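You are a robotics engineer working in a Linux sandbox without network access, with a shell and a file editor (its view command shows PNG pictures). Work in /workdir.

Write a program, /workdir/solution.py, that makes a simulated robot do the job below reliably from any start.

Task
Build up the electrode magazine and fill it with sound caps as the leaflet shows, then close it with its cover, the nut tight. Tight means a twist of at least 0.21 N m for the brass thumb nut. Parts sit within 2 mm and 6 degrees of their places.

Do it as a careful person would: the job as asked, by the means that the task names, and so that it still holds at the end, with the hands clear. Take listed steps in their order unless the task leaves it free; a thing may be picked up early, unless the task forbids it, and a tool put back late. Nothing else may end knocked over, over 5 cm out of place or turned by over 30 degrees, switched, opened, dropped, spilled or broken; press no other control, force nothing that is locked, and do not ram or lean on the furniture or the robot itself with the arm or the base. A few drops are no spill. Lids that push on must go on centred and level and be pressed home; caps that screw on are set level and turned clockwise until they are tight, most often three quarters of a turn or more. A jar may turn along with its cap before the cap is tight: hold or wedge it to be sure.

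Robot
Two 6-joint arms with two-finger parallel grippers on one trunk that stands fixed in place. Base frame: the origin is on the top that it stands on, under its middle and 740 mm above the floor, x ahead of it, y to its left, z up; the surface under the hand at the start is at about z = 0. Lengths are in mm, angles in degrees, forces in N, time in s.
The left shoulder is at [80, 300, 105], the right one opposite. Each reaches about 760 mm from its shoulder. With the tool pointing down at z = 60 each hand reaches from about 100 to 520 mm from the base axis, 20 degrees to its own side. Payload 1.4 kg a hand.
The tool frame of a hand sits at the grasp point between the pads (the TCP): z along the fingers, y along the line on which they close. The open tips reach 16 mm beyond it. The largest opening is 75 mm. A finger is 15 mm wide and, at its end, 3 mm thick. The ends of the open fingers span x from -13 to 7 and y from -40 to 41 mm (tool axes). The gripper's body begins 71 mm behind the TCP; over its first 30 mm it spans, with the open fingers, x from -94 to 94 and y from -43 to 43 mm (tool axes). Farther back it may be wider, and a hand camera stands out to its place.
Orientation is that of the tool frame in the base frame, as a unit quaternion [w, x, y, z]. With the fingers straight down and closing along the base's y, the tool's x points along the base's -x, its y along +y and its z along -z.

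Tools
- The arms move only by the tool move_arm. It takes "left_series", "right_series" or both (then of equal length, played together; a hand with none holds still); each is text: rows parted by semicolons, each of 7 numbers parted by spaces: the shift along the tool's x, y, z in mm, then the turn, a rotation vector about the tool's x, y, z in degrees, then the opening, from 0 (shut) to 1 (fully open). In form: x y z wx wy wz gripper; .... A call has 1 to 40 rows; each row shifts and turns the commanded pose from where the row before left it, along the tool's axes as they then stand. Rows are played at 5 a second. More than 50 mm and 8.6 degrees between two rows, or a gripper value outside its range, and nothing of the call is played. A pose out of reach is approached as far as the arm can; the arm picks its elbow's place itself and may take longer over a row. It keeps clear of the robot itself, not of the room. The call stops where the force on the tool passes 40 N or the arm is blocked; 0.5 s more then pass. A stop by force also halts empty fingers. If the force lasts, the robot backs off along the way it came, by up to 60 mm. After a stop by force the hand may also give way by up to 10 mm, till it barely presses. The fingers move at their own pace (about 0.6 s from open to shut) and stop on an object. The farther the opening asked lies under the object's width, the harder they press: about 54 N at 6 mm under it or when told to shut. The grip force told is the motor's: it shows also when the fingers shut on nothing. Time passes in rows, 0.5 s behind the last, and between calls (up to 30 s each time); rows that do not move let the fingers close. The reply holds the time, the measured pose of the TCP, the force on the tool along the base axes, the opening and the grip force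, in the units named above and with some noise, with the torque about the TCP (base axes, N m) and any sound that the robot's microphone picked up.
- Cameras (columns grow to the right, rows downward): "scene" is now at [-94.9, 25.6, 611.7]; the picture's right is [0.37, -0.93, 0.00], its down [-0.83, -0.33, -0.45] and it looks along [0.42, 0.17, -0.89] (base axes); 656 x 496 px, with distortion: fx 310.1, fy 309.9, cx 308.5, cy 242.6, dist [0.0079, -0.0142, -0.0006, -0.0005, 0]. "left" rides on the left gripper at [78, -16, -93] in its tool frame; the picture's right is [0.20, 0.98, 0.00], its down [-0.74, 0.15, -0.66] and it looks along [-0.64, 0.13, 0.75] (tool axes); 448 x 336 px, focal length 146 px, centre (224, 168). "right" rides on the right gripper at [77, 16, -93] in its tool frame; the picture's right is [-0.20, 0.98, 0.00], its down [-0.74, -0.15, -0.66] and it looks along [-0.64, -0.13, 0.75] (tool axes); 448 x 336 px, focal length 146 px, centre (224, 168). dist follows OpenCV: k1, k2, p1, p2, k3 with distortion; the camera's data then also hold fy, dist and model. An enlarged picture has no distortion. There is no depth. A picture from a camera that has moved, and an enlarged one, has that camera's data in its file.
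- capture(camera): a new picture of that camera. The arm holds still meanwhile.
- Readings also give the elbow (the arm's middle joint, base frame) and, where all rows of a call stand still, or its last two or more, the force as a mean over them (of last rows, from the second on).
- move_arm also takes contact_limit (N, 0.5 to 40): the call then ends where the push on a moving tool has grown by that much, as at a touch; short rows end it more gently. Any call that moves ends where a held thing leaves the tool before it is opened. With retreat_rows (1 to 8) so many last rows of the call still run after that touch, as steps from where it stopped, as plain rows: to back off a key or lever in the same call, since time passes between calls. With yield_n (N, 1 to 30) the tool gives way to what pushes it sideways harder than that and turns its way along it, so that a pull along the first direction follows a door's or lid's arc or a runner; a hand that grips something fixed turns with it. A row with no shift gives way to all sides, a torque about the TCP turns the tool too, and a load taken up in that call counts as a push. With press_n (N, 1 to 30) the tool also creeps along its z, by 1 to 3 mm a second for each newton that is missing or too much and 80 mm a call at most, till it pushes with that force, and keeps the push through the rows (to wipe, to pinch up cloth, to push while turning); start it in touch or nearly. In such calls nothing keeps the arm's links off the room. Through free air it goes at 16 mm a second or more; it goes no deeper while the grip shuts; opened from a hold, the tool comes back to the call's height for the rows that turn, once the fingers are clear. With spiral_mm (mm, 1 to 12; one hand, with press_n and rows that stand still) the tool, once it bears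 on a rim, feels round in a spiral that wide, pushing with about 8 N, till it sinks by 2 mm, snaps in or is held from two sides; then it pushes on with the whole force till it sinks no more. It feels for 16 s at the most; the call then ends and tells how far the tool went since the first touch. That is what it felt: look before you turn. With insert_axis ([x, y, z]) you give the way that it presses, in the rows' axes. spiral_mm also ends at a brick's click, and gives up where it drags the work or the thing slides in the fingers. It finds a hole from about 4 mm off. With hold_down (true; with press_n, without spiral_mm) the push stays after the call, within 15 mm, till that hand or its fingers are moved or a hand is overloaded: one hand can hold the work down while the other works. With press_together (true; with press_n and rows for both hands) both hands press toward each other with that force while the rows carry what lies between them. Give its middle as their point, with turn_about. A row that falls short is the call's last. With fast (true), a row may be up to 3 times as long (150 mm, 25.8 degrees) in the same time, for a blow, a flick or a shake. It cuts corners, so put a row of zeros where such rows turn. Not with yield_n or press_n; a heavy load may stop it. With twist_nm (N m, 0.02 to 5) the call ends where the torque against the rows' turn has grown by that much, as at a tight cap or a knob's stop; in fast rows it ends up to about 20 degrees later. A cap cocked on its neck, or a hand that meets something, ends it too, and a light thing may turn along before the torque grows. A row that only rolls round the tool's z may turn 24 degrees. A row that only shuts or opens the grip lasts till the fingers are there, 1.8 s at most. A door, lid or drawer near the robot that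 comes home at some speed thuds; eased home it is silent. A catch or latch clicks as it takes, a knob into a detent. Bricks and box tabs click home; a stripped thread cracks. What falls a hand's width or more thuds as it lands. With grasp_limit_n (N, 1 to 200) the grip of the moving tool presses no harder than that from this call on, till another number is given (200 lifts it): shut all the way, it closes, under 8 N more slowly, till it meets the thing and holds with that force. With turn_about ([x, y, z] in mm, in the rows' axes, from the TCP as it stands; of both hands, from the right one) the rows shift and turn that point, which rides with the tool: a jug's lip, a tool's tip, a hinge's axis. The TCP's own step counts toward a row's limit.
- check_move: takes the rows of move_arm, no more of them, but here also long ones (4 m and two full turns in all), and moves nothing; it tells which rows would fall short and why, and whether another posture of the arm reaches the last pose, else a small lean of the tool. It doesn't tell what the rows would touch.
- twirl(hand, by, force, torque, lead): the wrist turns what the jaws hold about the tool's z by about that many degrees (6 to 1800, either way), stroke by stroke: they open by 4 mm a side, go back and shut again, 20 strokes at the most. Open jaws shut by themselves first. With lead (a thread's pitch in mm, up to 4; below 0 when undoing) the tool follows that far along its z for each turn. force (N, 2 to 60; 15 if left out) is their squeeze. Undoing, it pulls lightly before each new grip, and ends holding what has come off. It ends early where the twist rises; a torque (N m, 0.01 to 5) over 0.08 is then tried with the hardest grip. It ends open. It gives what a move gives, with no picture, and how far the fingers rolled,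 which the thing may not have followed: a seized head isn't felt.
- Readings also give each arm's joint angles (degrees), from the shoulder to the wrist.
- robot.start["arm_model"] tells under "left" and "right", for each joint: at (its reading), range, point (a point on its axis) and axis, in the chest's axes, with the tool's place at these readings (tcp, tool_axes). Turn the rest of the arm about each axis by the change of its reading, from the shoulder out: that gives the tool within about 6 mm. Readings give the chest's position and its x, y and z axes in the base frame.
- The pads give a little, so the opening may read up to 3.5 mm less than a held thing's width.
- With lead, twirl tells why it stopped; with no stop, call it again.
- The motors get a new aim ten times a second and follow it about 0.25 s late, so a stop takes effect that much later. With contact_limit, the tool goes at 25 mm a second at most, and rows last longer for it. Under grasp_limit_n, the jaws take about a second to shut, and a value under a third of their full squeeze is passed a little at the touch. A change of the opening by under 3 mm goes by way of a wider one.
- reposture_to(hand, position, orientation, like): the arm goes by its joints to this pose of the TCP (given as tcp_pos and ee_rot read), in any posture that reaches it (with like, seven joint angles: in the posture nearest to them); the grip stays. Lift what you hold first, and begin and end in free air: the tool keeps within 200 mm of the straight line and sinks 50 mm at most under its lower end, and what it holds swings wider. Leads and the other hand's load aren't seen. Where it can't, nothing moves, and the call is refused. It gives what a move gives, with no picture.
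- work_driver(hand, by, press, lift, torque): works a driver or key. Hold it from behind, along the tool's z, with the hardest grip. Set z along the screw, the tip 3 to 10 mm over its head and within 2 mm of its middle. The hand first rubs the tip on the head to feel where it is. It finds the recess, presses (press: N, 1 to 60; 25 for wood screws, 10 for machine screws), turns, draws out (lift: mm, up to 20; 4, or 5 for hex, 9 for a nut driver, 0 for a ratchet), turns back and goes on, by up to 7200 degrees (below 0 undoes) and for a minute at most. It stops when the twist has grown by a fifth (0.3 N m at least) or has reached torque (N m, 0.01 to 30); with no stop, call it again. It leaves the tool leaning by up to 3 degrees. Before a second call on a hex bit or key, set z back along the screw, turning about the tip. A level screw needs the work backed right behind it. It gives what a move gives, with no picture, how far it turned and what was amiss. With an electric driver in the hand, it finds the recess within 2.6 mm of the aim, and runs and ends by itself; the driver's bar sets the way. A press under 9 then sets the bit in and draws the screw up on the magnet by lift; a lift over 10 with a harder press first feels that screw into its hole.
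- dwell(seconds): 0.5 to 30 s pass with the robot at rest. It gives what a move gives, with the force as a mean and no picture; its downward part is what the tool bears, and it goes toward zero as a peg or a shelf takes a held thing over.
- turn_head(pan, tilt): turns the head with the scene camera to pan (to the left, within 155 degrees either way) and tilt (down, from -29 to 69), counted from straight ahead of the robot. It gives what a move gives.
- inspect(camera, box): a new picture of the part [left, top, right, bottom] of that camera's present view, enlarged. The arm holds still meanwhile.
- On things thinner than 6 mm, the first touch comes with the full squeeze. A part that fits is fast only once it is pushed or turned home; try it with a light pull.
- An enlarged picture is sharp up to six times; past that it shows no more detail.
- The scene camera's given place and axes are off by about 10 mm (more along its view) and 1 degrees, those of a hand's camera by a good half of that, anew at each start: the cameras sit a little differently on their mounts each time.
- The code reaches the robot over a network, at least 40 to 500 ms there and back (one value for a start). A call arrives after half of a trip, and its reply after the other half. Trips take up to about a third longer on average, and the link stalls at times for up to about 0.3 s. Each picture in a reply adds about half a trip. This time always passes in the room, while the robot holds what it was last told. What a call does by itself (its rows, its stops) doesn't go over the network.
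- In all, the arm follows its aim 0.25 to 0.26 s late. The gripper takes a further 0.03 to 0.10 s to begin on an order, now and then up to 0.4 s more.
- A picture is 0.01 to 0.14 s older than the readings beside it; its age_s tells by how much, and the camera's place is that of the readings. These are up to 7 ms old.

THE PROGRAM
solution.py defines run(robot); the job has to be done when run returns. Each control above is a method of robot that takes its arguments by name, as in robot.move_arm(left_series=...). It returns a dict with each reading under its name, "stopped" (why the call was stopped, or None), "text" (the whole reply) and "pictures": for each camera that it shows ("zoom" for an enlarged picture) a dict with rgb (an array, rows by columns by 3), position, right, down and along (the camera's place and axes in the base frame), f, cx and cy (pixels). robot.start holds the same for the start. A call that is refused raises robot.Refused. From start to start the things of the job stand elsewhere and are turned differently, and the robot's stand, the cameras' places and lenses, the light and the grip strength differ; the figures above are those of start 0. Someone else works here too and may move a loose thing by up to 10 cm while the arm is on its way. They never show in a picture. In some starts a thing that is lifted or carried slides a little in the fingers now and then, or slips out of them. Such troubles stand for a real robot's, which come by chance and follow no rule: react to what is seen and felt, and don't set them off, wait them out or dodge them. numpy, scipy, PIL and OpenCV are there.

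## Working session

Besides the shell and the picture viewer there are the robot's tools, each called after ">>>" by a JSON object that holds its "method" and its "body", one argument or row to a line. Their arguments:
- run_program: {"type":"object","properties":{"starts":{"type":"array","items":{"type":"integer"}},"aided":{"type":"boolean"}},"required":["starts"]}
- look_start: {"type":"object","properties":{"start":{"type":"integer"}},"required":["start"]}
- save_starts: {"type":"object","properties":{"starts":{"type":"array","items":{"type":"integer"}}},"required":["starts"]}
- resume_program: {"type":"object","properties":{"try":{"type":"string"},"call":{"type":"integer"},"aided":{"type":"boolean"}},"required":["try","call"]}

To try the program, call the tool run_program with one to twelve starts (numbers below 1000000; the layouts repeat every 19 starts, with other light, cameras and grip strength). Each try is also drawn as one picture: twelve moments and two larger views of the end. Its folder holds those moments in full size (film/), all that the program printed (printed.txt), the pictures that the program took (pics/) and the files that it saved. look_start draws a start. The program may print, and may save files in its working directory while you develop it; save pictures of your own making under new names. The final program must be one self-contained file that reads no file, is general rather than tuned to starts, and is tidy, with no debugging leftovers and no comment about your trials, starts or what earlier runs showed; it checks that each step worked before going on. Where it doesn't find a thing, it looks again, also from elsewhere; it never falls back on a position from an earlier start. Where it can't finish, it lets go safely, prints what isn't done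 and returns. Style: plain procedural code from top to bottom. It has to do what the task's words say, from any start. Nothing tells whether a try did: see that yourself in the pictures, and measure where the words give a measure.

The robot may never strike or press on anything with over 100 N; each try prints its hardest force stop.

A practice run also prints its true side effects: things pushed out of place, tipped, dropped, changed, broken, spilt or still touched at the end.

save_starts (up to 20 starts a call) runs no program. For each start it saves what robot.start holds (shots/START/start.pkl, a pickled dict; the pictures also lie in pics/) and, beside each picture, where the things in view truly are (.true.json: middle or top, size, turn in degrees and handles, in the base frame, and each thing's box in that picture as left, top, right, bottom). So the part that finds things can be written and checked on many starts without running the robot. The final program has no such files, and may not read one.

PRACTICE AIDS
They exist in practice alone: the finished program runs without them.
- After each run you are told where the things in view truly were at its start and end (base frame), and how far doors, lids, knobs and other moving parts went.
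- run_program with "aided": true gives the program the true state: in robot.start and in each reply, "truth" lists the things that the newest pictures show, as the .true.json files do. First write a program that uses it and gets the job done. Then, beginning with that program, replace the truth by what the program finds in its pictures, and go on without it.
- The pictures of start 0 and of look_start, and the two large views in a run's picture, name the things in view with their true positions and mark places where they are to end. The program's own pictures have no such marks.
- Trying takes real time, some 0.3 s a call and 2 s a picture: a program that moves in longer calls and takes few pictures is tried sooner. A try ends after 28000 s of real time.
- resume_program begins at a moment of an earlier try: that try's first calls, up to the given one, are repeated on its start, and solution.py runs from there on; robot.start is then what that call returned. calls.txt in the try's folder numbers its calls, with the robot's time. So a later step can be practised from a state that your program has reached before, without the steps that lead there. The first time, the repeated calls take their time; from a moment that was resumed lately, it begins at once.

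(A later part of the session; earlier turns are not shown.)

```bash
cd /workdir; cat src/p4_filter.py src/p5_motion.py
```

```text
# ---------------------------------------------------------------------------------------------
# What is truly where: a Kalman filter over the errors of arms and cameras and the fixed places
# ---------------------------------------------------------------------------------------------

MOUNT = {"left": nudge([77.4, -16, -93.5, *DEG * np.array([-34.35, -27.94, 74.68])]),
         "right": nudge([77.4, 16, -93.5, *DEG * np.array([-29.5, -36.22, 96.82])])}
BACKLASH = DEG * np.array([0.12, 0.06, 0.02, 0.07, 0.11, 0.08])
POSE_UNITS = np.array([1, 1, 1, DEG, DEG, DEG])
ARM_ERRORS = {"base": POSE_UNITS * [15, 15, 10, 0.9, 0.9, 2], "zero": DEG * np.array([0.1, 1.8, 1.8, 3, 2, 1.8]),
              "sag": DEG * np.array([0.01, 0.06, 0.1, 0.3, 0.4, 0.01]),
              "wobble": DEG * np.array([0.08, 0.08, 0.1, 0.15, 0.12, 0.12]),
              "mount": POSE_UNITS * [3.5, 3.5, 3.5, 0.5, 0.5, 0.5]}
ERRORS = {"scene": POSE_UNITS * [8, 8, 14, 1, 1, 1], "head": POSE_UNITS * [0.7, 0.7, 0.7, 0.1, 0.1, 0.1],
          "view": POSE_UNITS * [0.1, 0.1, 0.1, 0.04, 0.04, 0.04], "housing": np.ones(6), "carrier": np.ones(6),
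          **{(hand, name): sigmas for hand in SIDE for name, sigmas in ARM_ERRORS.items()}}
SLOT = {name: slice(6 * index, 6 * index + 6) for index, name in enumerate(ERRORS)}


def forget(job, name, kept=0.0, spread=None):
    """Let one block of the filter fade back toward not being known."""
    slot = SLOT[name]
    job.errors[slot] *= kept
    job.doubt[slot] *= kept
    job.doubt[:, slot] *= kept
    job.doubt[slot, slot] += (1 - kept ** 2) * (np.diag(ERRORS[name] ** 2) if spread is None else spread)


def anchor(job, name):
    """Take a fixed thing's present pose as exact, so that all else is learnt relative to it."""
    slot = SLOT[name]
    job.doubt -= job.doubt[:, slot] @ np.linalg.solve(job.doubt[slot, slot] + 1e-10 * np.eye(6), job.doubt[slot])


def base_error(hand, errors):
    return shift(*SHOULDER[hand]) @ nudge(errors[SLOT[hand, "base"]]) @ shift(*-SHOULDER[hand])


def joint_errors(hand, errors, torques, play):
    return (errors[SLOT[hand, "zero"]] + errors[SLOT[hand, "sag"]] * torques + errors[SLOT[hand, "wobble"]]
            - BACKLASH * play)


def true_tool(hand, errors, q, torques, play):
    return base_error(hand, errors) @ forward(hand, q + joint_errors(hand, errors, torques, play))


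def tool_pose(job, hand):
    arm = job.arms[hand]
    return true_tool(hand, job.errors, arm.q, gravity_torques(hand, arm.q), arm.play)


def rough_joints(job, hand, poses):
    """Joint readings for one or many true tool poses, good to a few millimetres."""
    q = inverse(hand, np.linalg.inv(base_error(hand, job.errors)) @ poses)
    return q - joint_errors(hand, job.errors, np.array([0, 9, 5.5, 0.7, 0, 0]), 0)


def exact_joints(job, hand, pose):
    """Joint readings at which the tool truly has this pose, coming from where the arm is."""
    arm = job.arms[hand]
    q = inverse(hand, np.linalg.inv(base_error(hand, job.errors)) @ pose)
    q = q - joint_errors(hand, job.errors, gravity_torques(hand, q), 0)
    return q + BACKLASH * np.clip((q - arm.q + BACKLASH * arm.play) / 1e-3, -1, 1)


def camera_mount(job, hand):
    return MOUNT[hand] @ nudge(job.errors[SLOT[hand, "mount"]])


def camera_pose(view, errors):
    if view.camera == "scene":
        pose = view.told @ nudge(errors[SLOT["scene"]] + errors[SLOT["head"]])
    else:
        pose = (true_tool(view.camera, errors, view.q, view.torques, view.play) @ MOUNT[view.camera]
                @ nudge(errors[SLOT[view.camera, "mount"]]))
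    return pose @ nudge(errors[SLOT["view"]])


def camera_slopes(job, view):
    """How the camera's pose changes with each error of the filter."""
    names = ["scene", "head"] if view.camera == "scene" else [(view.camera, name) for name in ARM_ERRORS]
    pose = camera_pose(view, job.errors)
    slopes = np.zeros((6, len(job.errors)))
    for name in names + ["view"]:
        for index in range(SLOT[name].start, SLOT[name].stop):
            errors = job.errors.copy()
            errors[index] += 1e-5
            slopes[:, index] = step_between(pose, camera_pose(view, errors)) / 1e-5
    return slopes


def adjoint(pose):
    """Turns a small step in the frame of pose into the same step in the frame outside."""
    rotation = pose[:3, :3]
    return np.block([[rotation, np.cross(pose[:3, 3], rotation.T).T], [np.zeros((3, 3)), rotation]])


def spread_about(pose, pivot, sigmas):
    """Covariance in the frame of pose, from sigmas in mm and degrees along the axes of pivot."""
    change = adjoint(np.linalg.inv(pose) @ pivot)
    return change @ np.diag((POSE_UNITS * sigmas) ** 2) @ change.T


def correct(job, slopes, spread, fit):
    """Take a fit into the filter. Its prior had the covariance spread, with these slopes."""
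    gain = job.doubt @ slopes.T @ np.linalg.inv(spread)
    job.errors += gain @ step_between(fit.prior, fit.pose)
    job.doubt -= gain @ (spread - fit.spread) @ gain.T
    job.doubt = (job.doubt + job.doubt.T) / 2
    for name in job.fixed:
        job.fixed[name] = job.fixed[name] @ nudge(job.errors[SLOT[name]])
        job.errors[SLOT[name]] = 0


def find(job, view, kind, guesses, least=0.5, accept=None, outline=None, tries=3000):
    """Find a thing near one of the guesses, each a true pose and its covariance, and learn from it.

    Returns the fit, with the thing's true pose as found, or None. A thing that the filter keeps
    itself is looked for at its kept pose, and has no guesses.
    """
    to_camera = np.linalg.inv(camera_pose(view, job.errors))
    through_camera = camera_slopes(job, view)
    options = []
    for pose, spread, *bonus in guesses or [(job.fixed[kind], np.diag(1e-4 * POSE_UNITS ** 2))]:
        slopes = -adjoint(np.linalg.inv(to_camera @ pose)) @ through_camera
        if not guesses:
            slopes[:, SLOT[kind]] = np.eye(6)
        options.append((to_camera @ pose, slopes @ job.doubt @ slopes.T + spread, sum(bonus), slopes))
    outline = outline or (lambda eye: outline_of(kind, eye))
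    for fit in search(view, outline, [option[:3] for option in options], tries):
        if fit.support >= least and fit.surprise < 40 and (accept is None or accept(fit)):
            _, spread, _, slopes = next(option for option in options if option[0] is fit.prior)
            correct(job, slopes, spread, fit)
            fit.found = camera_pose(view, job.errors) @ fit.pose
            return fit
    return None


def find_fingers(job, view):
    """Learn how a hand's camera sits from the outline of its open fingers."""
    hand = view.camera
    prior = np.linalg.inv(camera_mount(job, hand))
    slopes = np.zeros((6, len(job.errors)))
    slopes[:, SLOT[hand, "mount"]] = -adjoint(np.linalg.inv(prior))
    spread = slopes @ job.doubt @ slopes.T + np.diag((POSE_UNITS * [0.2, 0.2, 0.2, 0.4, 0.4, 0.4]) ** 2)
    fits = search(view, lambda eye: open_fingers_outline(job.arms[hand].opening), [(prior, spread, 0)])
    if not fits or fits[0].support < 0.6:
        return False
    correct(job, slopes, spread, fits[0])
    return True


def snap(job, camera, points, margin=6, most=6.0):
    """An enlarged picture that just holds these true points."""
    forget(job, "view")
    lens = job.lenses[camera]
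    pose = (job.head @ nudge(job.errors[SLOT["scene"]]) if camera == "scene"
            else tool_pose(job, camera) @ camera_mount(job, camera))
    spots = np.clip(pixels(lens, place(np.linalg.inv(pose), points)), 0, lens.size)
    low, high = spots.min(0) - margin, spots.max(0) + margin
    half = lens.size * np.clip(((high - low) / lens.size).max(), 1 / most, 1) / 2
    middle = np.clip((low + high) / 2, half, lens.size - half)
    box = np.round([*middle - half, *middle + half]).astype(int).tolist()
    view = make_view(job.robot.inspect(camera=camera, box=box)["pictures"]["zoom"], camera)
    if camera != "scene":
        arm = job.arms[camera]
        q = inverse(camera, shift(*-arm.camera_bias) @ view.told @ np.linalg.inv(MOUNT[camera]))
        if np.abs(q - arm.q).max() < 3 * DEG:
            note_joints(arm, q)
        view.q, view.torques, view.play = arm.q, gravity_torques(camera, arm.q), arm.play
    return view


def hide_gripper(job, view):
    to_camera = np.linalg.inv(camera_mount(job, view.camera))
    hide(view, place(to_camera, BODY_HULL))
    for hull in FINGER_HULLS:
        for side in (-1, 1):
            hide(view, place(to_camera, finger_points(hull, job.arms[view.camera].opening, side)))


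# ---------------------------------------------------------------------------------------------
# Moving the soft arms. Friction makes each joint stop short of its command, so the commands
# lead the wanted angles by an amount that is learnt for each joint and direction.
# ---------------------------------------------------------------------------------------------

FULL_OPENING = 75.0
JOINT_LEVERS = np.array([400, 400, 350, 240, 170, 90])
JOINT_STIFFNESS = np.array([80, 80, 80, 10, 10, 10])
MASS = {"copper": 0.03, "silver": 0.03, "red": 0.01, "nut": 0.08, "cover": 0.07, "carrier": 0.19}


def note_joints(arm, q):
    arm.play = np.clip(arm.play + (q - arm.q) / BACKLASH, -1, 1)
    arm.q = q


def note(job, reply):
    """Keep the readings of a reply."""
    for hand, arm in job.arms.items():
        note_joints(arm, read_joints(reply, hand))
        arm.opening = reply[hand + "_opening"]
    return reply


def friction_lead(hand, arm, q, way):
    """How far the commands must lead the joints that move this way; 0 rests a joint."""
    torque = gravity_torques(hand, q)[1]
    band = np.array([0.33, 0.5 + 0.085 * abs(torque), 1.0, 1.3, 1.15, 0.7])
    usual = DEG * (way * band + [0, -0.025 * torque, -0.2, -0.05, 0, 0])
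    if arm.part is not None:
        usual -= gravity_torques(hand, q, [(5, FLANGE_TO_TCP + [0, 0, 15], MASS[arm.part.kind])]) / JOINT_STIFFNESS
    return usual + ((1 + way) * arm.extra_lead[0] + (1 - way) * arm.extra_lead[1]) / 2


def resync(job, hand):
    """Put the robot's commanded pose back on the arm, after a call that moved it by itself."""
    arm = job.arms[hand]
    arm.command = np.clip(arm.q, *JOINT_RANGE)
    pose = forward(hand, arm.command)
    x, y, z, w = Rotation.from_matrix(pose[:3, :3]).as_quat().tolist()
    try:
        note(job, job.robot.reposture_to(hand=hand, position=pose[:3, 3].tolist(), orientation=[w, x, y, z]))
        arm.lost = False
    except job.robot.Refused:
        arm.command, arm.lost = arm.q, True


def rows_along(hand, commands, grip, stride):
    """Rows of move_arm that lead through these joint commands, at most stride mm each."""
    dense = np.vstack([np.linspace(a, b, 12, endpoint=False) for a, b in zip(commands, commands[1:])] + [commands[-1]])
    poses = forward(hand, dense)
    steps = step_between(poses[:-1], poses[1:])
    sizes = np.maximum(length(steps[:, :3]) / stride, length(steps[:, 3:]) / (min(8, 0.8 * stride) * DEG))
    travel = np.append(0, np.cumsum(sizes + 1e-9))
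    marks = np.linspace(0, travel[-1], int(np.ceil(travel[-1])) + 1)
    poses = forward(hand, np.column_stack([np.interp(marks, travel, joint) for joint in dense.T]))
    return [" ".join(f"{value:.4f}" for value in (*step / POSE_UNITS, grip))
            for step in step_between(poses[:-1], poses[1:])]


def follow(job, hand, path, opening=None, stride=45.0, rest=1, learn=False, **limits):
    """Move through a list of joint readings. Returns False if the robot stopped the move."""
    arm = job.arms[hand]
    if arm.lost:
        resync(job, hand)
    if opening is not None:
        arm.grip = float(np.clip(opening / FULL_OPENING, 0, 1))
    commands, reached, way, travel = [arm.command], arm.q, np.zeros(6), 0.0
    for q in path:
        distances = np.abs(q - reached) * JOINT_LEVERS
        q = np.where(distances > 0.35, q, reached)
        way = np.where(q == reached, way, np.sign(q - reached))
        lead = friction_lead(hand, arm, q, way)
        commands += [np.clip(reached + lead, *JOINT_RANGE), np.clip(q + lead, *JOINT_RANGE)]
        reached, travel = q, travel + distances.max()
    rows = rows_along(hand, commands[:2], arm.grip, 45.0) + rows_along(hand, commands[1:], arm.grip, stride) if path else []
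    rows += [f"0 0 0 0 0 0 {arm.grip:.4f}"] * rest
    for first in range(0, len(rows), 40):
        reply = note(job, job.robot.move_arm(**{hand + "_series": ";".join(rows[first:first + 40])}, **limits))
        if reply["stopped"] or "out of reach" in reply["text"]:
            arm.lost = True
            return False
    forget(job, (hand, "wobble"), 0.95 * np.exp(-travel / 200))
    arm.command = commands[-1]
    arm.lost |= np.abs(arm.command - arm.q).max() > 8 * DEG
    if len(path) > 1:
        arm.play = np.where(way == 0, arm.play, way)
    if learn:
        short = np.clip(reached - arm.q, -0.6 * DEG, 0.6 * DEG)
        arm.extra_lead = np.clip(arm.extra_lead + 0.4 * short * [way > 0, way < 0], -0.9 * DEG, 0.9 * DEG)
    return True


def is_allowed(job, hand, path, opening=None):
    """Whether the robot would go through these joint readings without meeting itself."""
    arm = job.arms[hand]
    if arm.lost:
        resync(job, hand)
    q = np.vstack([np.linspace(a, b, 40 // len(path), endpoint=False) for a, b in zip([arm.command] + path, path)] + [path[-1]])
    steps = step_between(forward(hand, q[:-1]), forward(hand, q[1:])) / POSE_UNITS
    grip = arm.grip if opening is None else opening / FULL_OPENING
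    rows = [" ".join(f"{value:.3f}" for value in (*step, grip)) for step in steps]
    return "fall short" not in job.robot.check_move(**{hand + "_series": ";".join(rows)})["text"]


def small_turns(job, hand, point, target):
    """Turns of the shoulder and two wrist joints that bring a point of the tool to a target."""
    arm = job.arms[hand]
    torques, q, play = gravity_torques(hand, arm.q), arm.q.copy(), arm.play.copy()
    play[1] = 1
    for _ in range(3):
        trials = q + 1e-4 * np.vstack([np.zeros(6), np.eye(6)[[1, 3, 4]]])
        spots = place(true_tool(hand, job.errors, trials, torques, play), [point])[:, 0]
        slopes = (spots[1:] - spots[0]).T / 1e-4
        q[[1, 3, 4]] += np.linalg.solve(slopes.T @ slopes + 15 ** 2 * np.eye(3), slopes.T @ (target - spots[0]))
    return q - arm.q, length(slopes[:2].T)


def aim(job, hand, point, target, tolerance, tries=4):
    """Turn the wrist until lowering the shoulder alone would carry a point of the tool to a target.

    The wrist stops far more evenly than the heavy joints do, if it always comes from the same side.
    Returns the miss that there was before.
    """
    arm, before = job.arms[hand], None
    for _ in range(tries):
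        turns, levers = small_turns(job, hand, point, target)
        misses = np.abs(turns[[3, 4]]) * levers[1:]
        before = before or length(misses)
        if length(misses) < tolerance:
            break
        moving = np.zeros(6)
        moving[[3, 4]] = misses > 0.6 * tolerance
        goal = arm.q + moving * (turns + BACKLASH * (1 - arm.play))
        back = goal - 0.9 * DEG * moving
        if np.any(back < arm.q - 0.3 * DEG):
            follow(job, hand, [np.where(back < arm.q - 0.3 * DEG, np.minimum(back, arm.q - 0.8 * DEG), arm.q)], rest=0)
        if not follow(job, hand, [np.where(moving > 0, goal, arm.q)], rest=3, learn=True):
            break
    return before


def lower(job, hand, point, height, tolerance=1.0):
    """Bring a point of the tool down to a height by the shoulder alone; returns how far above it stays."""
    arm, extra = job.arms[hand], 0.0
    for attempt in range(4):
        spot = place(tool_pose(job, hand), [point])[0]
        if spot[2] < height + tolerance or attempt == 3:
            return spot[2] - height
        turn_by = (spot[2] - height + extra) / (length((spot - SHOULDER[hand])[:2]) - LINKS[1, 0])
        follow(job, hand, [arm.q + (turn_by + BACKLASH[1] * (1 - arm.play[1])) * np.eye(6)[1]], stride=5.0)
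        extra += 1.0


def new_arm(start, hand):
    q = read_joints(start, hand)
    bias = start["pictures"][hand]["position"] - (forward(hand, q) @ MOUNT[hand])[:3, 3]
    return SimpleNamespace(q=q, command=q, lost=True, play=np.zeros(6), extra_lead=np.zeros((2, 6)), grip=1.0,
                           opening=start[hand + "_opening"], camera_bias=bias, known=False, parked=False,
                           part=None, seen=None)


def new_job(robot):
    pictures = robot.start["pictures"]
    lenses = {camera: SimpleNamespace(focal=picture["f"], centre=np.array([picture["cx"], picture["cy"]]),
                                      size=np.array(picture["rgb"].shape[1::-1], float))
              for camera, picture in pictures.items()}
    sigmas = np.concatenate(list(ERRORS.values()))
    return SimpleNamespace(robot=robot, lenses=lenses, arms={hand: new_arm(robot.start, hand) for hand in SIDE},
                           errors=np.zeros(len(sigmas)), doubt=np.diag(sigmas ** 2), fixed={},
                           pan=None, wides={}, failed_grasps=[], loose=[], seated=[], ground=np.zeros(MAP_POINTS.shape[:2]))
```

```bash
cd /workdir; cat src/p6_room.py src/p7_survey.py
```

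```text
# ---------------------------------------------------------------------------------------------
# The room: a map of heights, and balls that stand for the arm
# ---------------------------------------------------------------------------------------------

MAP_STEP, MAP_CORNER = 2.0, np.array([-240.0, -800.0])
MAP_POINTS = np.dstack([*(np.mgrid[:580, :800] * MAP_STEP + MAP_CORNER[:, None, None]), np.zeros((580, 800))])
TALL, TRAY_FLOOR, TRAY_RIM = 280.0, 4.0, 9.0
STEPS = {"copper": [(8, 22)], "silver": [(8, 22)], "red": [(9.5, 22)], "burnt": [(9, 22)], "nut": [(16, 18)],
         "cover": [(74, 3), (16, 16)], "carrier": [(71.5, 9), (18, 25)]}
FINGER_BALLS = np.array([(x, 2 * (z < -25) + radius, z, radius)
                         for z, radius, count in ((14.5, 1.5, 3), (10, 2, 4), (4, 2.6, 5), (-3, 3.2, 5), (-11, 4, 5),
                                                  (-21, 6, 5), (-34, 9, 4), (-50, 12, 4))
                         for x in np.linspace(-19 + 0.95 * z + 1.4 * radius, 7 - radius, count)])
BODY_BALLS = [(x, y, -86, 25) for x in (-72, -44, -16) for y in (-36, 0, 36)] + [(-44, 0, -135, 42), (20, 0, -120, 18),
                                                                                  (50, 0, -112, 14)]
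FOLDED = DEG * np.array([0, -14, 102, 82, 0, 0])
PARKED = DEG * np.array([138, 24, 68, 76, 0, 0])


def cells(points):
    index = np.round((points[..., :2] - MAP_CORNER) / MAP_STEP).astype(int)
    return tuple(np.moveaxis(np.clip(index, 0, np.array(MAP_POINTS.shape[:2]) - 1), -1, 0))


def patch(points, radius=0.0):
    """Mask of the map's cells within a radius of the hull of some points."""
    mask = np.zeros(MAP_POINTS.shape[:2], np.uint8)
    around = np.asarray(points, float)[:, None, :2] + circle(radius + 0.01, 0, 24)[:, :2]
    corners = (around.reshape(-1, 2) - MAP_CORNER)[:, ::-1] / MAP_STEP
    cv2.fillConvexPoly(mask, cv2.convexHull(np.round(8 * corners).astype(np.int32)), 1, shift=3)
    return mask > 0


def distance_to(mask):
    return MAP_STEP * np.minimum(cv2.distanceTransform((~mask).astype(np.uint8), cv2.DIST_L2, 5), 1e4)


def is_lying(pose):
    return lean(pose) > 40 * DEG


def middle(thing):
    return place(thing.pose, [STEPS[thing.kind][-1][1] / 2 * UP])[0]


def solids(job, without=None):
    """Everything known but the arms' links and the top's far side, as points, radius and height."""
    housing = job.fixed["housing"]
    shapes = [(place(housing, PLATE_CORNERS), 1, 13), ([housing[:3, 3]], 77, DISH_RIM),
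              ([housing[:3, 3]], 6, SPINDLE_TOP), ([(0, 0)], 62, 22), ([(0, 0), (-45, 0)], 44, 700)]
    for shoulder in SHOULDER.values():
        shapes += [(shoulder + [(x, y, 0) for x in (-36, 36) for y in (-100, 100)], 4, 9), ([shoulder], 52, 150)]
    for thing in job.loose + job.seated:
        if thing is not without and is_lying(thing.pose):
            shapes.append((place(thing.pose, [5 * UP, 16 * UP]), 9.5, 22))
        elif thing is not without:
            shapes += [([thing.pose[:3, 3]], radius, round(thing.pose[2, 3] + top)) for radius, top in STEPS[thing.kind]]
    return shapes


def map_room(job, without=None):
    """For each of a few heights, the distance on the map to anything that is as high."""
    heights = job.ground.copy()
    for points, radius, height in solids(job, without):
        mask = patch(points, radius)
        heights[mask] = np.maximum(heights[mask], height)
    job.room = {level: distance_to(heights >= level) for level in np.unique(heights) if level > 0}


def hand_balls(hand, opening):
    """Centres and radii of balls that cover the hand, in the tool's frame."""
    fingers = [np.column_stack([finger_points(FINGER_BALLS[:, :3], opening, side), FINGER_BALLS[:, 3]])
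               for side in (-1, 1)]
    return np.vstack([*fingers, BODY_BALLS, [*MOUNT[hand][:3, 3] + [3, 0, -3], 16]])


def link_balls(hand, q):
    """Centres of balls of about 48 mm radius that cover the upper arm, the forearm and the wrist."""
    joints = np.stack([frame[..., :3, 3] for frame in link_frames(hand, q)[1:5]], -2)
    shares = np.linspace(0, 3, 16)[:, None] - np.arange(4)
    return np.maximum(1 - np.abs(shares), 0) @ joints


def clearance(job, centres, radii):
    """The least gap between each set of balls and the things that stand in the room."""
    where = cells(centres)
    gaps = [np.hypot(distances[where], np.maximum(centres[..., 2] - level, 0)) for level, distances in job.room.items()]
    return (np.min(gaps, 0) - radii).min(-1)


def own_gap(hand, q, centres, radii):
    """The least gap between each set of balls and the room that the robot keeps round this arm's upper part."""
    upper = place(np.linalg.inv(link_frames(hand, q)[1]), centres)
    from_upper = np.hypot(length(upper[..., :2]), np.maximum(np.abs(upper[..., 2] - 132) - 132, 0)) - 46
    from_base = np.hypot(length((centres - SHOULDER[hand])[..., :2]), np.maximum(centres[..., 2] - 55, 0)) - 66
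    return (np.minimum(from_upper, from_base) - radii).min(-1)


def ground_gap(job, centres, radii):
    return (centres[..., 2] - radii - job.floor[cells(centres)]).min(-1)


# ---------------------------------------------------------------------------------------------
# Surveying the work top with the head camera
# ---------------------------------------------------------------------------------------------

TILE = 290.0
TILE_ROWS = ((35, (580, 290, 0)), (-35, (-290, -580)))
TILE_COLUMNS = (70, 360, 650)
HUES = {"red": (3.2, 1.15), "copper": (1.72, 1.75), "nut": (1.26, 1.95), "silver": (1.03, 1.0)}


def face(job, point):
    """Turn the head to the side of a point; returns a whole picture that it took from there."""
    pan = TILE_ROWS[int(point[1] < -TILE / 2)][0]
    if pan != job.pan:
        job.robot.turn_head(pan=pan, tilt=55)
        forget(job, "head")
    if pan not in job.wides:
        box = [0, 0, *job.lenses["scene"].size.astype(int).tolist()]
        job.wides[pan] = make_view(job.robot.inspect(camera="scene", box=box)["pictures"]["zoom"], "scene")
    job.pan, job.head = pan, job.wides[pan].told
    return job.wides[pan]


def from_above(job, view, points):
    return sample(view.image, pixels(view, place(np.linalg.inv(camera_pose(view, job.errors)), points)))


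def at_height(eye, points, height):
    """Where the rays from eye through points pass a height."""
    return eye + (points - eye) * (height - eye[2]) / (points[..., 2:] - eye[2])


def colour_at(view, pose, points):
    return np.median(sample(view.image, pixels(view, place(pose, points))), 0)


def on_the_top(pose, across, about):
    """Covariance of a thing that stands flat: so many mm across the top, so many degrees about z."""
    return spread_about(pose, shift(*pose[:3, 3]), [across, across, 0.2, 0.05, 0.05, about])


def guess_housing(job, view):
    """Pose, up to quarter turns, of the dark square plate with its bright dish."""
    bright = from_above(job, view, MAP_POINTS + 8 * UP).max(2)
    dark = np.clip(2.2 - 3 * bright / np.median(bright[170:420, 250:550]), 0, 1) * (bright > 0)
    around = np.dstack([*np.mgrid[-60:61, -60:61] * MAP_STEP, np.zeros((121, 121))])
    guesses = []
    for yaw in DEG * np.arange(0, 90, 7.5):
        square = np.abs(place(turn(2, -yaw), around)).max(2)
        corners, dish, border = (part / part.sum() for part in (
            (square < 88) & (length(around) > 92), length(around) < 55, np.abs(square - 107) < 8))
        scores = cv2.filter2D(dark, -1, corners - dish - border)
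        guesses.append((scores.max(), yaw, MAP_POINTS.reshape(-1, 3)[scores.argmax()]))
    _, yaw, centre = max(guesses, key=lambda guess: guess[0])
    return shift(*centre) @ turn(2, yaw)


def find_housing(job, wide):
    """Find the housing, or check the head camera against it once it is known."""
    def labelled(fit):
        red, green, blue = colour_at(view, fit.pose, segment((82, -50, 8), (82, 50, 8), 30)[:, :3])
        return min(red, green) > 1.4 * blue + 10

    guess = job.fixed["housing"] if job.fixed else guess_housing(job, wide)
    view = snap(job, "scene", place(guess, PLATE_CORNERS * 1.25))
    if job.fixed:
        return find(job, view, "housing", None, 0.4, labelled)
    for quarter in range(4):
        job.fixed["housing"] = guess @ turn(2, quarter * np.pi / 2)
        forget(job, "housing", spread=np.diag((POSE_UNITS * [25, 25, 0.01, 0.01, 0.01, 4]) ** 2))
        if find(job, view, "housing", None, 0.5, labelled, tries=12000):
            return
    job.fixed.clear()


def robot_shadow(job, eye):
    """Mask of the map's cells that the robot hides from eye."""
    mask = patch([(0, 0), (-400, 260), (-400, -260)], 30) | patch([(0, 0)], 62)
    for hand, arm in job.arms.items():
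        mask |= patch(SHOULDER[hand] + [(x, y, 0) for x in (-36, 36) for y in (-100, 100)], 8)
        hand_centres = place(tool_pose(job, hand), hand_balls(hand, arm.opening)[[0, 34, 35, 69, 70, 72, 79, -1], :3])
        for centre in np.vstack([link_balls(hand, arm.q), hand_centres]):
            ball = centre + 50 * np.vstack([circle(1, 0, 8)[:, :3], UP, -UP])
            mask |= patch(at_height(eye, np.minimum(ball, [np.inf, np.inf, eye[2] - 90]), 0))
    return mask


def largest_part(mask):
    labels, _ = ndimage.label(mask)
    return mask & (labels == np.argmax(np.append(0, np.bincount(labels.ravel())[1:])))


def opened(mask, radius):
    return distance_to(distance_to(~mask) > radius) <= radius


def map_ground(job, top, known, hidden):
    """From the top's picture: the tray, and all that is not plain top, which is taken to be tall."""
    job.top_colour = np.median(top[170:420, 200:600].reshape(-1, 3), 0)
    ratio = cv2.GaussianBlur(top / job.top_colour, (0, 0), 0.8)
    bright = ratio.mean(2) + 1e-6
    tint = ratio / bright[..., None] - 1
    plain = (length(tint) < 0.09) & (np.abs(bright - 0.9) < 0.4) & (np.hypot(*np.gradient(bright)) < 0.028 * bright)
    blue = largest_part(opened((tint[..., 2] - tint[..., 0] > 0.45) & patch([(350, 0)], 620) & ~known, 8))
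    job.floor, tray = np.zeros(plain.shape), np.zeros(plain.shape, bool)
    if blue.sum() > 2500:
        tray = patch(cv2.boxPoints(cv2.minAreaRect(MAP_POINTS[blue][:, :2].astype(np.float32))))
        job.floor[tray] = TRAY_FLOOR
    job.plain = largest_part(opened(plain, 7))
    free = job.plain | (distance_to(tray | known | hidden) < 8)
    tall = opened(~free, 26) | (~ndimage.binary_fill_holes(free) & opened(~free, 10)) | (hidden & (job.ground == TALL))
    job.ground = np.where(tall, TALL, TRAY_RIM * (tray & (distance_to(~tray) < 7)))


def round_places(top, count):
    """Centres of the best circles of the carrier's and the cover's size in the top's picture."""
    view = make_view(dict(rgb=top, position=UP, right=[1, 0, 0], down=[0, 1, 0], along=UP, f=1, cx=0, cy=0), None)
    x, y = np.mgrid[-42:43, -42:43] * MAP_STEP + 1e-6
    ring = np.exp(-(np.hypot(x, y) - 73.5) ** 2 / 8) / (x ** 2 + y ** 2)
    scores = sum(cv2.filter2D(view.field[..., k], -1, ring * part) for k, part in enumerate((y ** 2 - x ** 2, 2 * x * y)))
    peaks = (scores == ndimage.maximum_filter(scores, 31)) & (scores > 0.35 * (ring * (x ** 2 + y ** 2)).sum())
    return MAP_POINTS[peaks][np.argsort(-scores[peaks])[:count]]


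def ring_colours(view, pose):
    return np.array([colour_at(view, pose, circle(11.2, centre, 12)[:, :3]) for centre in RING_CENTRES])


def find_carrier(job, view, centre, doubt):
    """The carrier lying flat near a place, turned so that its x axis points at the red ring."""
    def coloured(fit):
        colours = ring_colours(view, fit.pose)
        redness = np.log((colours[:, 0] + 5) / (colours[:, 2] + 5))
        fit.red = np.argmax(redness)
        blue = np.roll(redness, -fit.red) < np.median(redness) - 0.3
        return np.sum(blue != (np.array(RING_KINDS) == "silver")) <= 1

    poses = [shift(*centre) @ turn(2, yaw) for yaw in RING_ANGLES[1] * np.arange(3) / 3]
    fit = find(job, view, "carrier", [(pose, on_the_top(pose, doubt, 4)) for pose in poses], 0.4, coloured)
    return fit and fit.found @ turn(2, RING_ANGLES[fit.red])


def find_discs(job, top):
    """The carrier and the cover, as far as they lie on the top."""
    things = []
    for centre in round_places(top, 5):
        if length(centre - job.fixed["housing"][:3, 3]) < 120:
            continue
        colour = np.median(top[patch([centre], 45)], 0) / np.median(top[patch([centre], 110) & ~patch([centre], 80)], 0)
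        kind = "carrier" if colour.mean() < 0.6 else "cover"
        if kind in [thing.kind for thing in things + job.seated]:
            continue
        face(job, centre)
        view = snap(job, "scene", circle(95, centre, 12)[:, :3])
        if kind == "carrier":
            pose = find_carrier(job, view, centre, 7)
        else:
            fit = find(job, view, kind, [(shift(*centre), on_the_top(shift(*centre), 5, 0.01))], 0.5)
            pose = fit and fit.found
        if pose is not None:
            things.append(SimpleNamespace(kind=kind, pose=pose, support=1.0))
    return things


def resting_poses(job, kind, eye, point, doubt=3.0):
    """The ways in which a small part seen at a point may rest, with covariances: upright first."""
    floor = job.floor[cells(point)]
    upright = shift(*at_height(eye, point, floor + 11) - 11 * UP)
    guesses = [(upright, on_the_top(upright, doubt, 0.01))]
    for yaw in DEG * np.arange(0, 360 * (kind in RING_KINDS), 30):
        centre = shift(*at_height(eye, point, floor + 8.5)) @ turn(2, yaw)
        pose = centre @ turn(1, np.pi / 2) @ shift(z=-11)
        guesses.append((pose, spread_about(pose, centre, [doubt, doubt, 1, 0.01, 7, 10])))
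    return guesses


def kind_by_colour(job, view, pose):
    """What the colour tells of a small part that has this pose before the camera."""
    inside = np.vstack([circle(4.5, height * UP, 8)[:, :3] for height in (5, 8, 11, 14, 17)])
    colours = sample(view.image, pixels(view, place(pose, inside))) + 4
    colour = np.median(colours[np.argsort(colours[:, 2] / colours[:, 0])[:16]], 0)
    kind = min(HUES, key=lambda kind: length(np.log(colour[:2] / colour[1:] / HUES[kind])))
    dark = np.median(colours[:, 1]) < (0.5 if view.camera == "scene" else 0.3) * job.top_colour[1]
    return "burnt" if dark and colour[0] < 1.35 * colour[1] else kind


def find_resting(job, view, kind, eye, point, least, doubt=3.0):
    """Fit a small part that was seen from eye at a point. It is upright unless lying fits far better."""
    guesses = resting_poses(job, kind, eye, point, doubt)
    guesses = [guesses[0] + (0.1,)] + [guess + (0.0,) for guess in guesses[1:]]
    return find(job, view, kind, guesses, least, lambda fit: kind_by_colour(job, view, fit.pose) == kind,
                tries=int(100 * doubt))


def likely_spots(job, view, centre):
    """Rows of a score and a point near centre where the edges look like a small part's outline."""
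    camera = camera_pose(view, job.errors)
    to_camera = np.linalg.inv(camera)
    box = pixels(view, place(to_camera, circle(125, centre + 11 * UP, 16)[:, :3]))
    low, high = np.maximum(box.min(0), 0).astype(int), np.maximum(box.max(0), 0).astype(int)
    field = view.field[low[1]:high[1], low[0]:high[0]]
    if field.size < 2000:
        return np.zeros((0, 4))
    field, scores = cv2.GaussianBlur(field, (0, 0), 0.7), []
    for kind, count in (("copper", 7), ("silver", 1), ("nut", 1)):
        for pose, _ in resting_poses(job, kind, camera[:3, 3], centre + 11 * UP)[:count]:
            rows = outline_of(kind, place(np.linalg.inv(pose), [camera[:3, 3]])[0])
            spots, normals = projected(view, rows, to_camera @ pose)
            spots = np.round(spots - pixels(view, place(to_camera, [centre + 11 * UP]))).astype(int)
            half = np.abs(spots).max()
            kernel = np.zeros((2 * half + 1, 2 * half + 1, 2), np.float32)
            np.add.at(kernel, tuple(half + spots.T[::-1]), doubled(normals) / len(rows))
            scores.append(sum(cv2.filter2D(field[..., k], -1, kernel[..., k], borderType=0) for k in (0, 1)))
    scores = np.max(scores, 0)
    down, across = np.nonzero((scores == ndimage.maximum_filter(scores, 15)) & (scores > 0.25))
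    rays = np.column_stack([(np.column_stack([across, down]) + low - view.centre) / view.focal, np.ones(len(down))])
    points = at_height(camera[:3, 3], place(camera, rays), 11)
    return np.column_stack([scores[down, across], points])[np.abs(points - centre)[:, :2].max(1) < TILE / 4 + 4]


def wanted(job, kind):
    """How many parts of a kind are still to be put in."""
    return (*RING_KINDS, "carrier", "cover", "nut").count(kind) - [thing.kind for thing in job.seated].count(kind)


def find_small_parts(job, tiles, allowed):
    def taken(point):
        return any(length((point - middle(thing))[:2]) < STEPS[thing.kind][0][0] + 5 for thing in things)

    spots = [(*spot, view) for centre, view in tiles for corner in circle(TILE / 8 ** 0.5, centre, 4)[:, :3]
             if allowed[patch([corner], TILE / 3)].any() for spot in likely_spots(job, view, corner)]
    things, closer_looks = [], 0
    for score, *point, view in sorted(spots, key=lambda spot: -spot[0]):
        point, camera = np.array(point), camera_pose(view, job.errors)
        kind = kind_by_colour(job, view, np.linalg.inv(camera) @ shift(*point - 11 * UP))
        missing = sum(thing.kind == kind and thing.support > 0.5 for thing in things) < wanted(job, kind)
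        if not allowed[cells(point)] or taken(point) or (score < 0.4 and not missing):
            continue
        forget(job, "view")
        fit = find_resting(job, view, kind, camera[:3, 3], point, 0.2)
        if fit and fit.support < 0.55 and missing and closer_looks < 25:
            closer_looks += 1
            face(job, point)
            fit = find_resting(job, snap(job, "scene", [point]), kind, camera[:3, 3], point, 0.2)
        thing = fit and SimpleNamespace(kind=kind, pose=fit.found, support=fit.support)
        if thing and not taken(middle(thing)):
            things.append(thing)
    things.sort(key=lambda thing: -thing.support)
    return [thing for index, thing in enumerate(things) if thing.support > 0.45
            or sum(other.kind == thing.kind for other in things[:index]) < wanted(job, thing.kind)]


def survey(job):
    """Map the work top and find the loose parts. Returns False if the housing is not found."""
    first, job.wides, tiles = not job.fixed, {}, []
    for _, rows in TILE_ROWS:
        find_housing(job, face(job, (0, rows[0])))
        tiles += [(centre, snap(job, "scene", circle(TILE * 0.83, centre, 4)[:, :3], margin=0))
                  for centre in np.array([(x, y, 0.0) for y in rows for x in TILE_COLUMNS])]
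    if not job.fixed:
        return False
    if first:
        anchor(job, "housing")
    forget(job, "head")
    top = np.zeros(MAP_POINTS.shape, np.float32)
    nearest = np.argmin([length(MAP_POINTS - centre) for centre, _ in tiles], 0)
    for index, (_, view) in enumerate(tiles):
        top[nearest == index] = from_above(job, view, MAP_POINTS[nearest == index])
    job.loose = find_discs(job, top)
    known = patch(place(job.fixed["housing"], PLATE_CORNERS), 2)
    for thing in job.loose:
        known |= patch([thing.pose[:3, 3]], 76)
    shadows = [robot_shadow(job, wide.told[:3, 3]) for wide in job.wides.values()]
    hidden = np.where(MAP_POINTS[..., 1] > -TILE / 2, *shadows)
    map_ground(job, top, known, hidden)
    job.loose += find_small_parts(job, tiles, (distance_to(job.plain | (job.floor > 0)) < 28) & ~known
                                  & (distance_to(~hidden) < 8))
    for thing in job.loose:
        job.ground[patch([middle(thing)], 30) & (job.ground == TALL) & (thing.support > 0.6)] = 0
    return True
```

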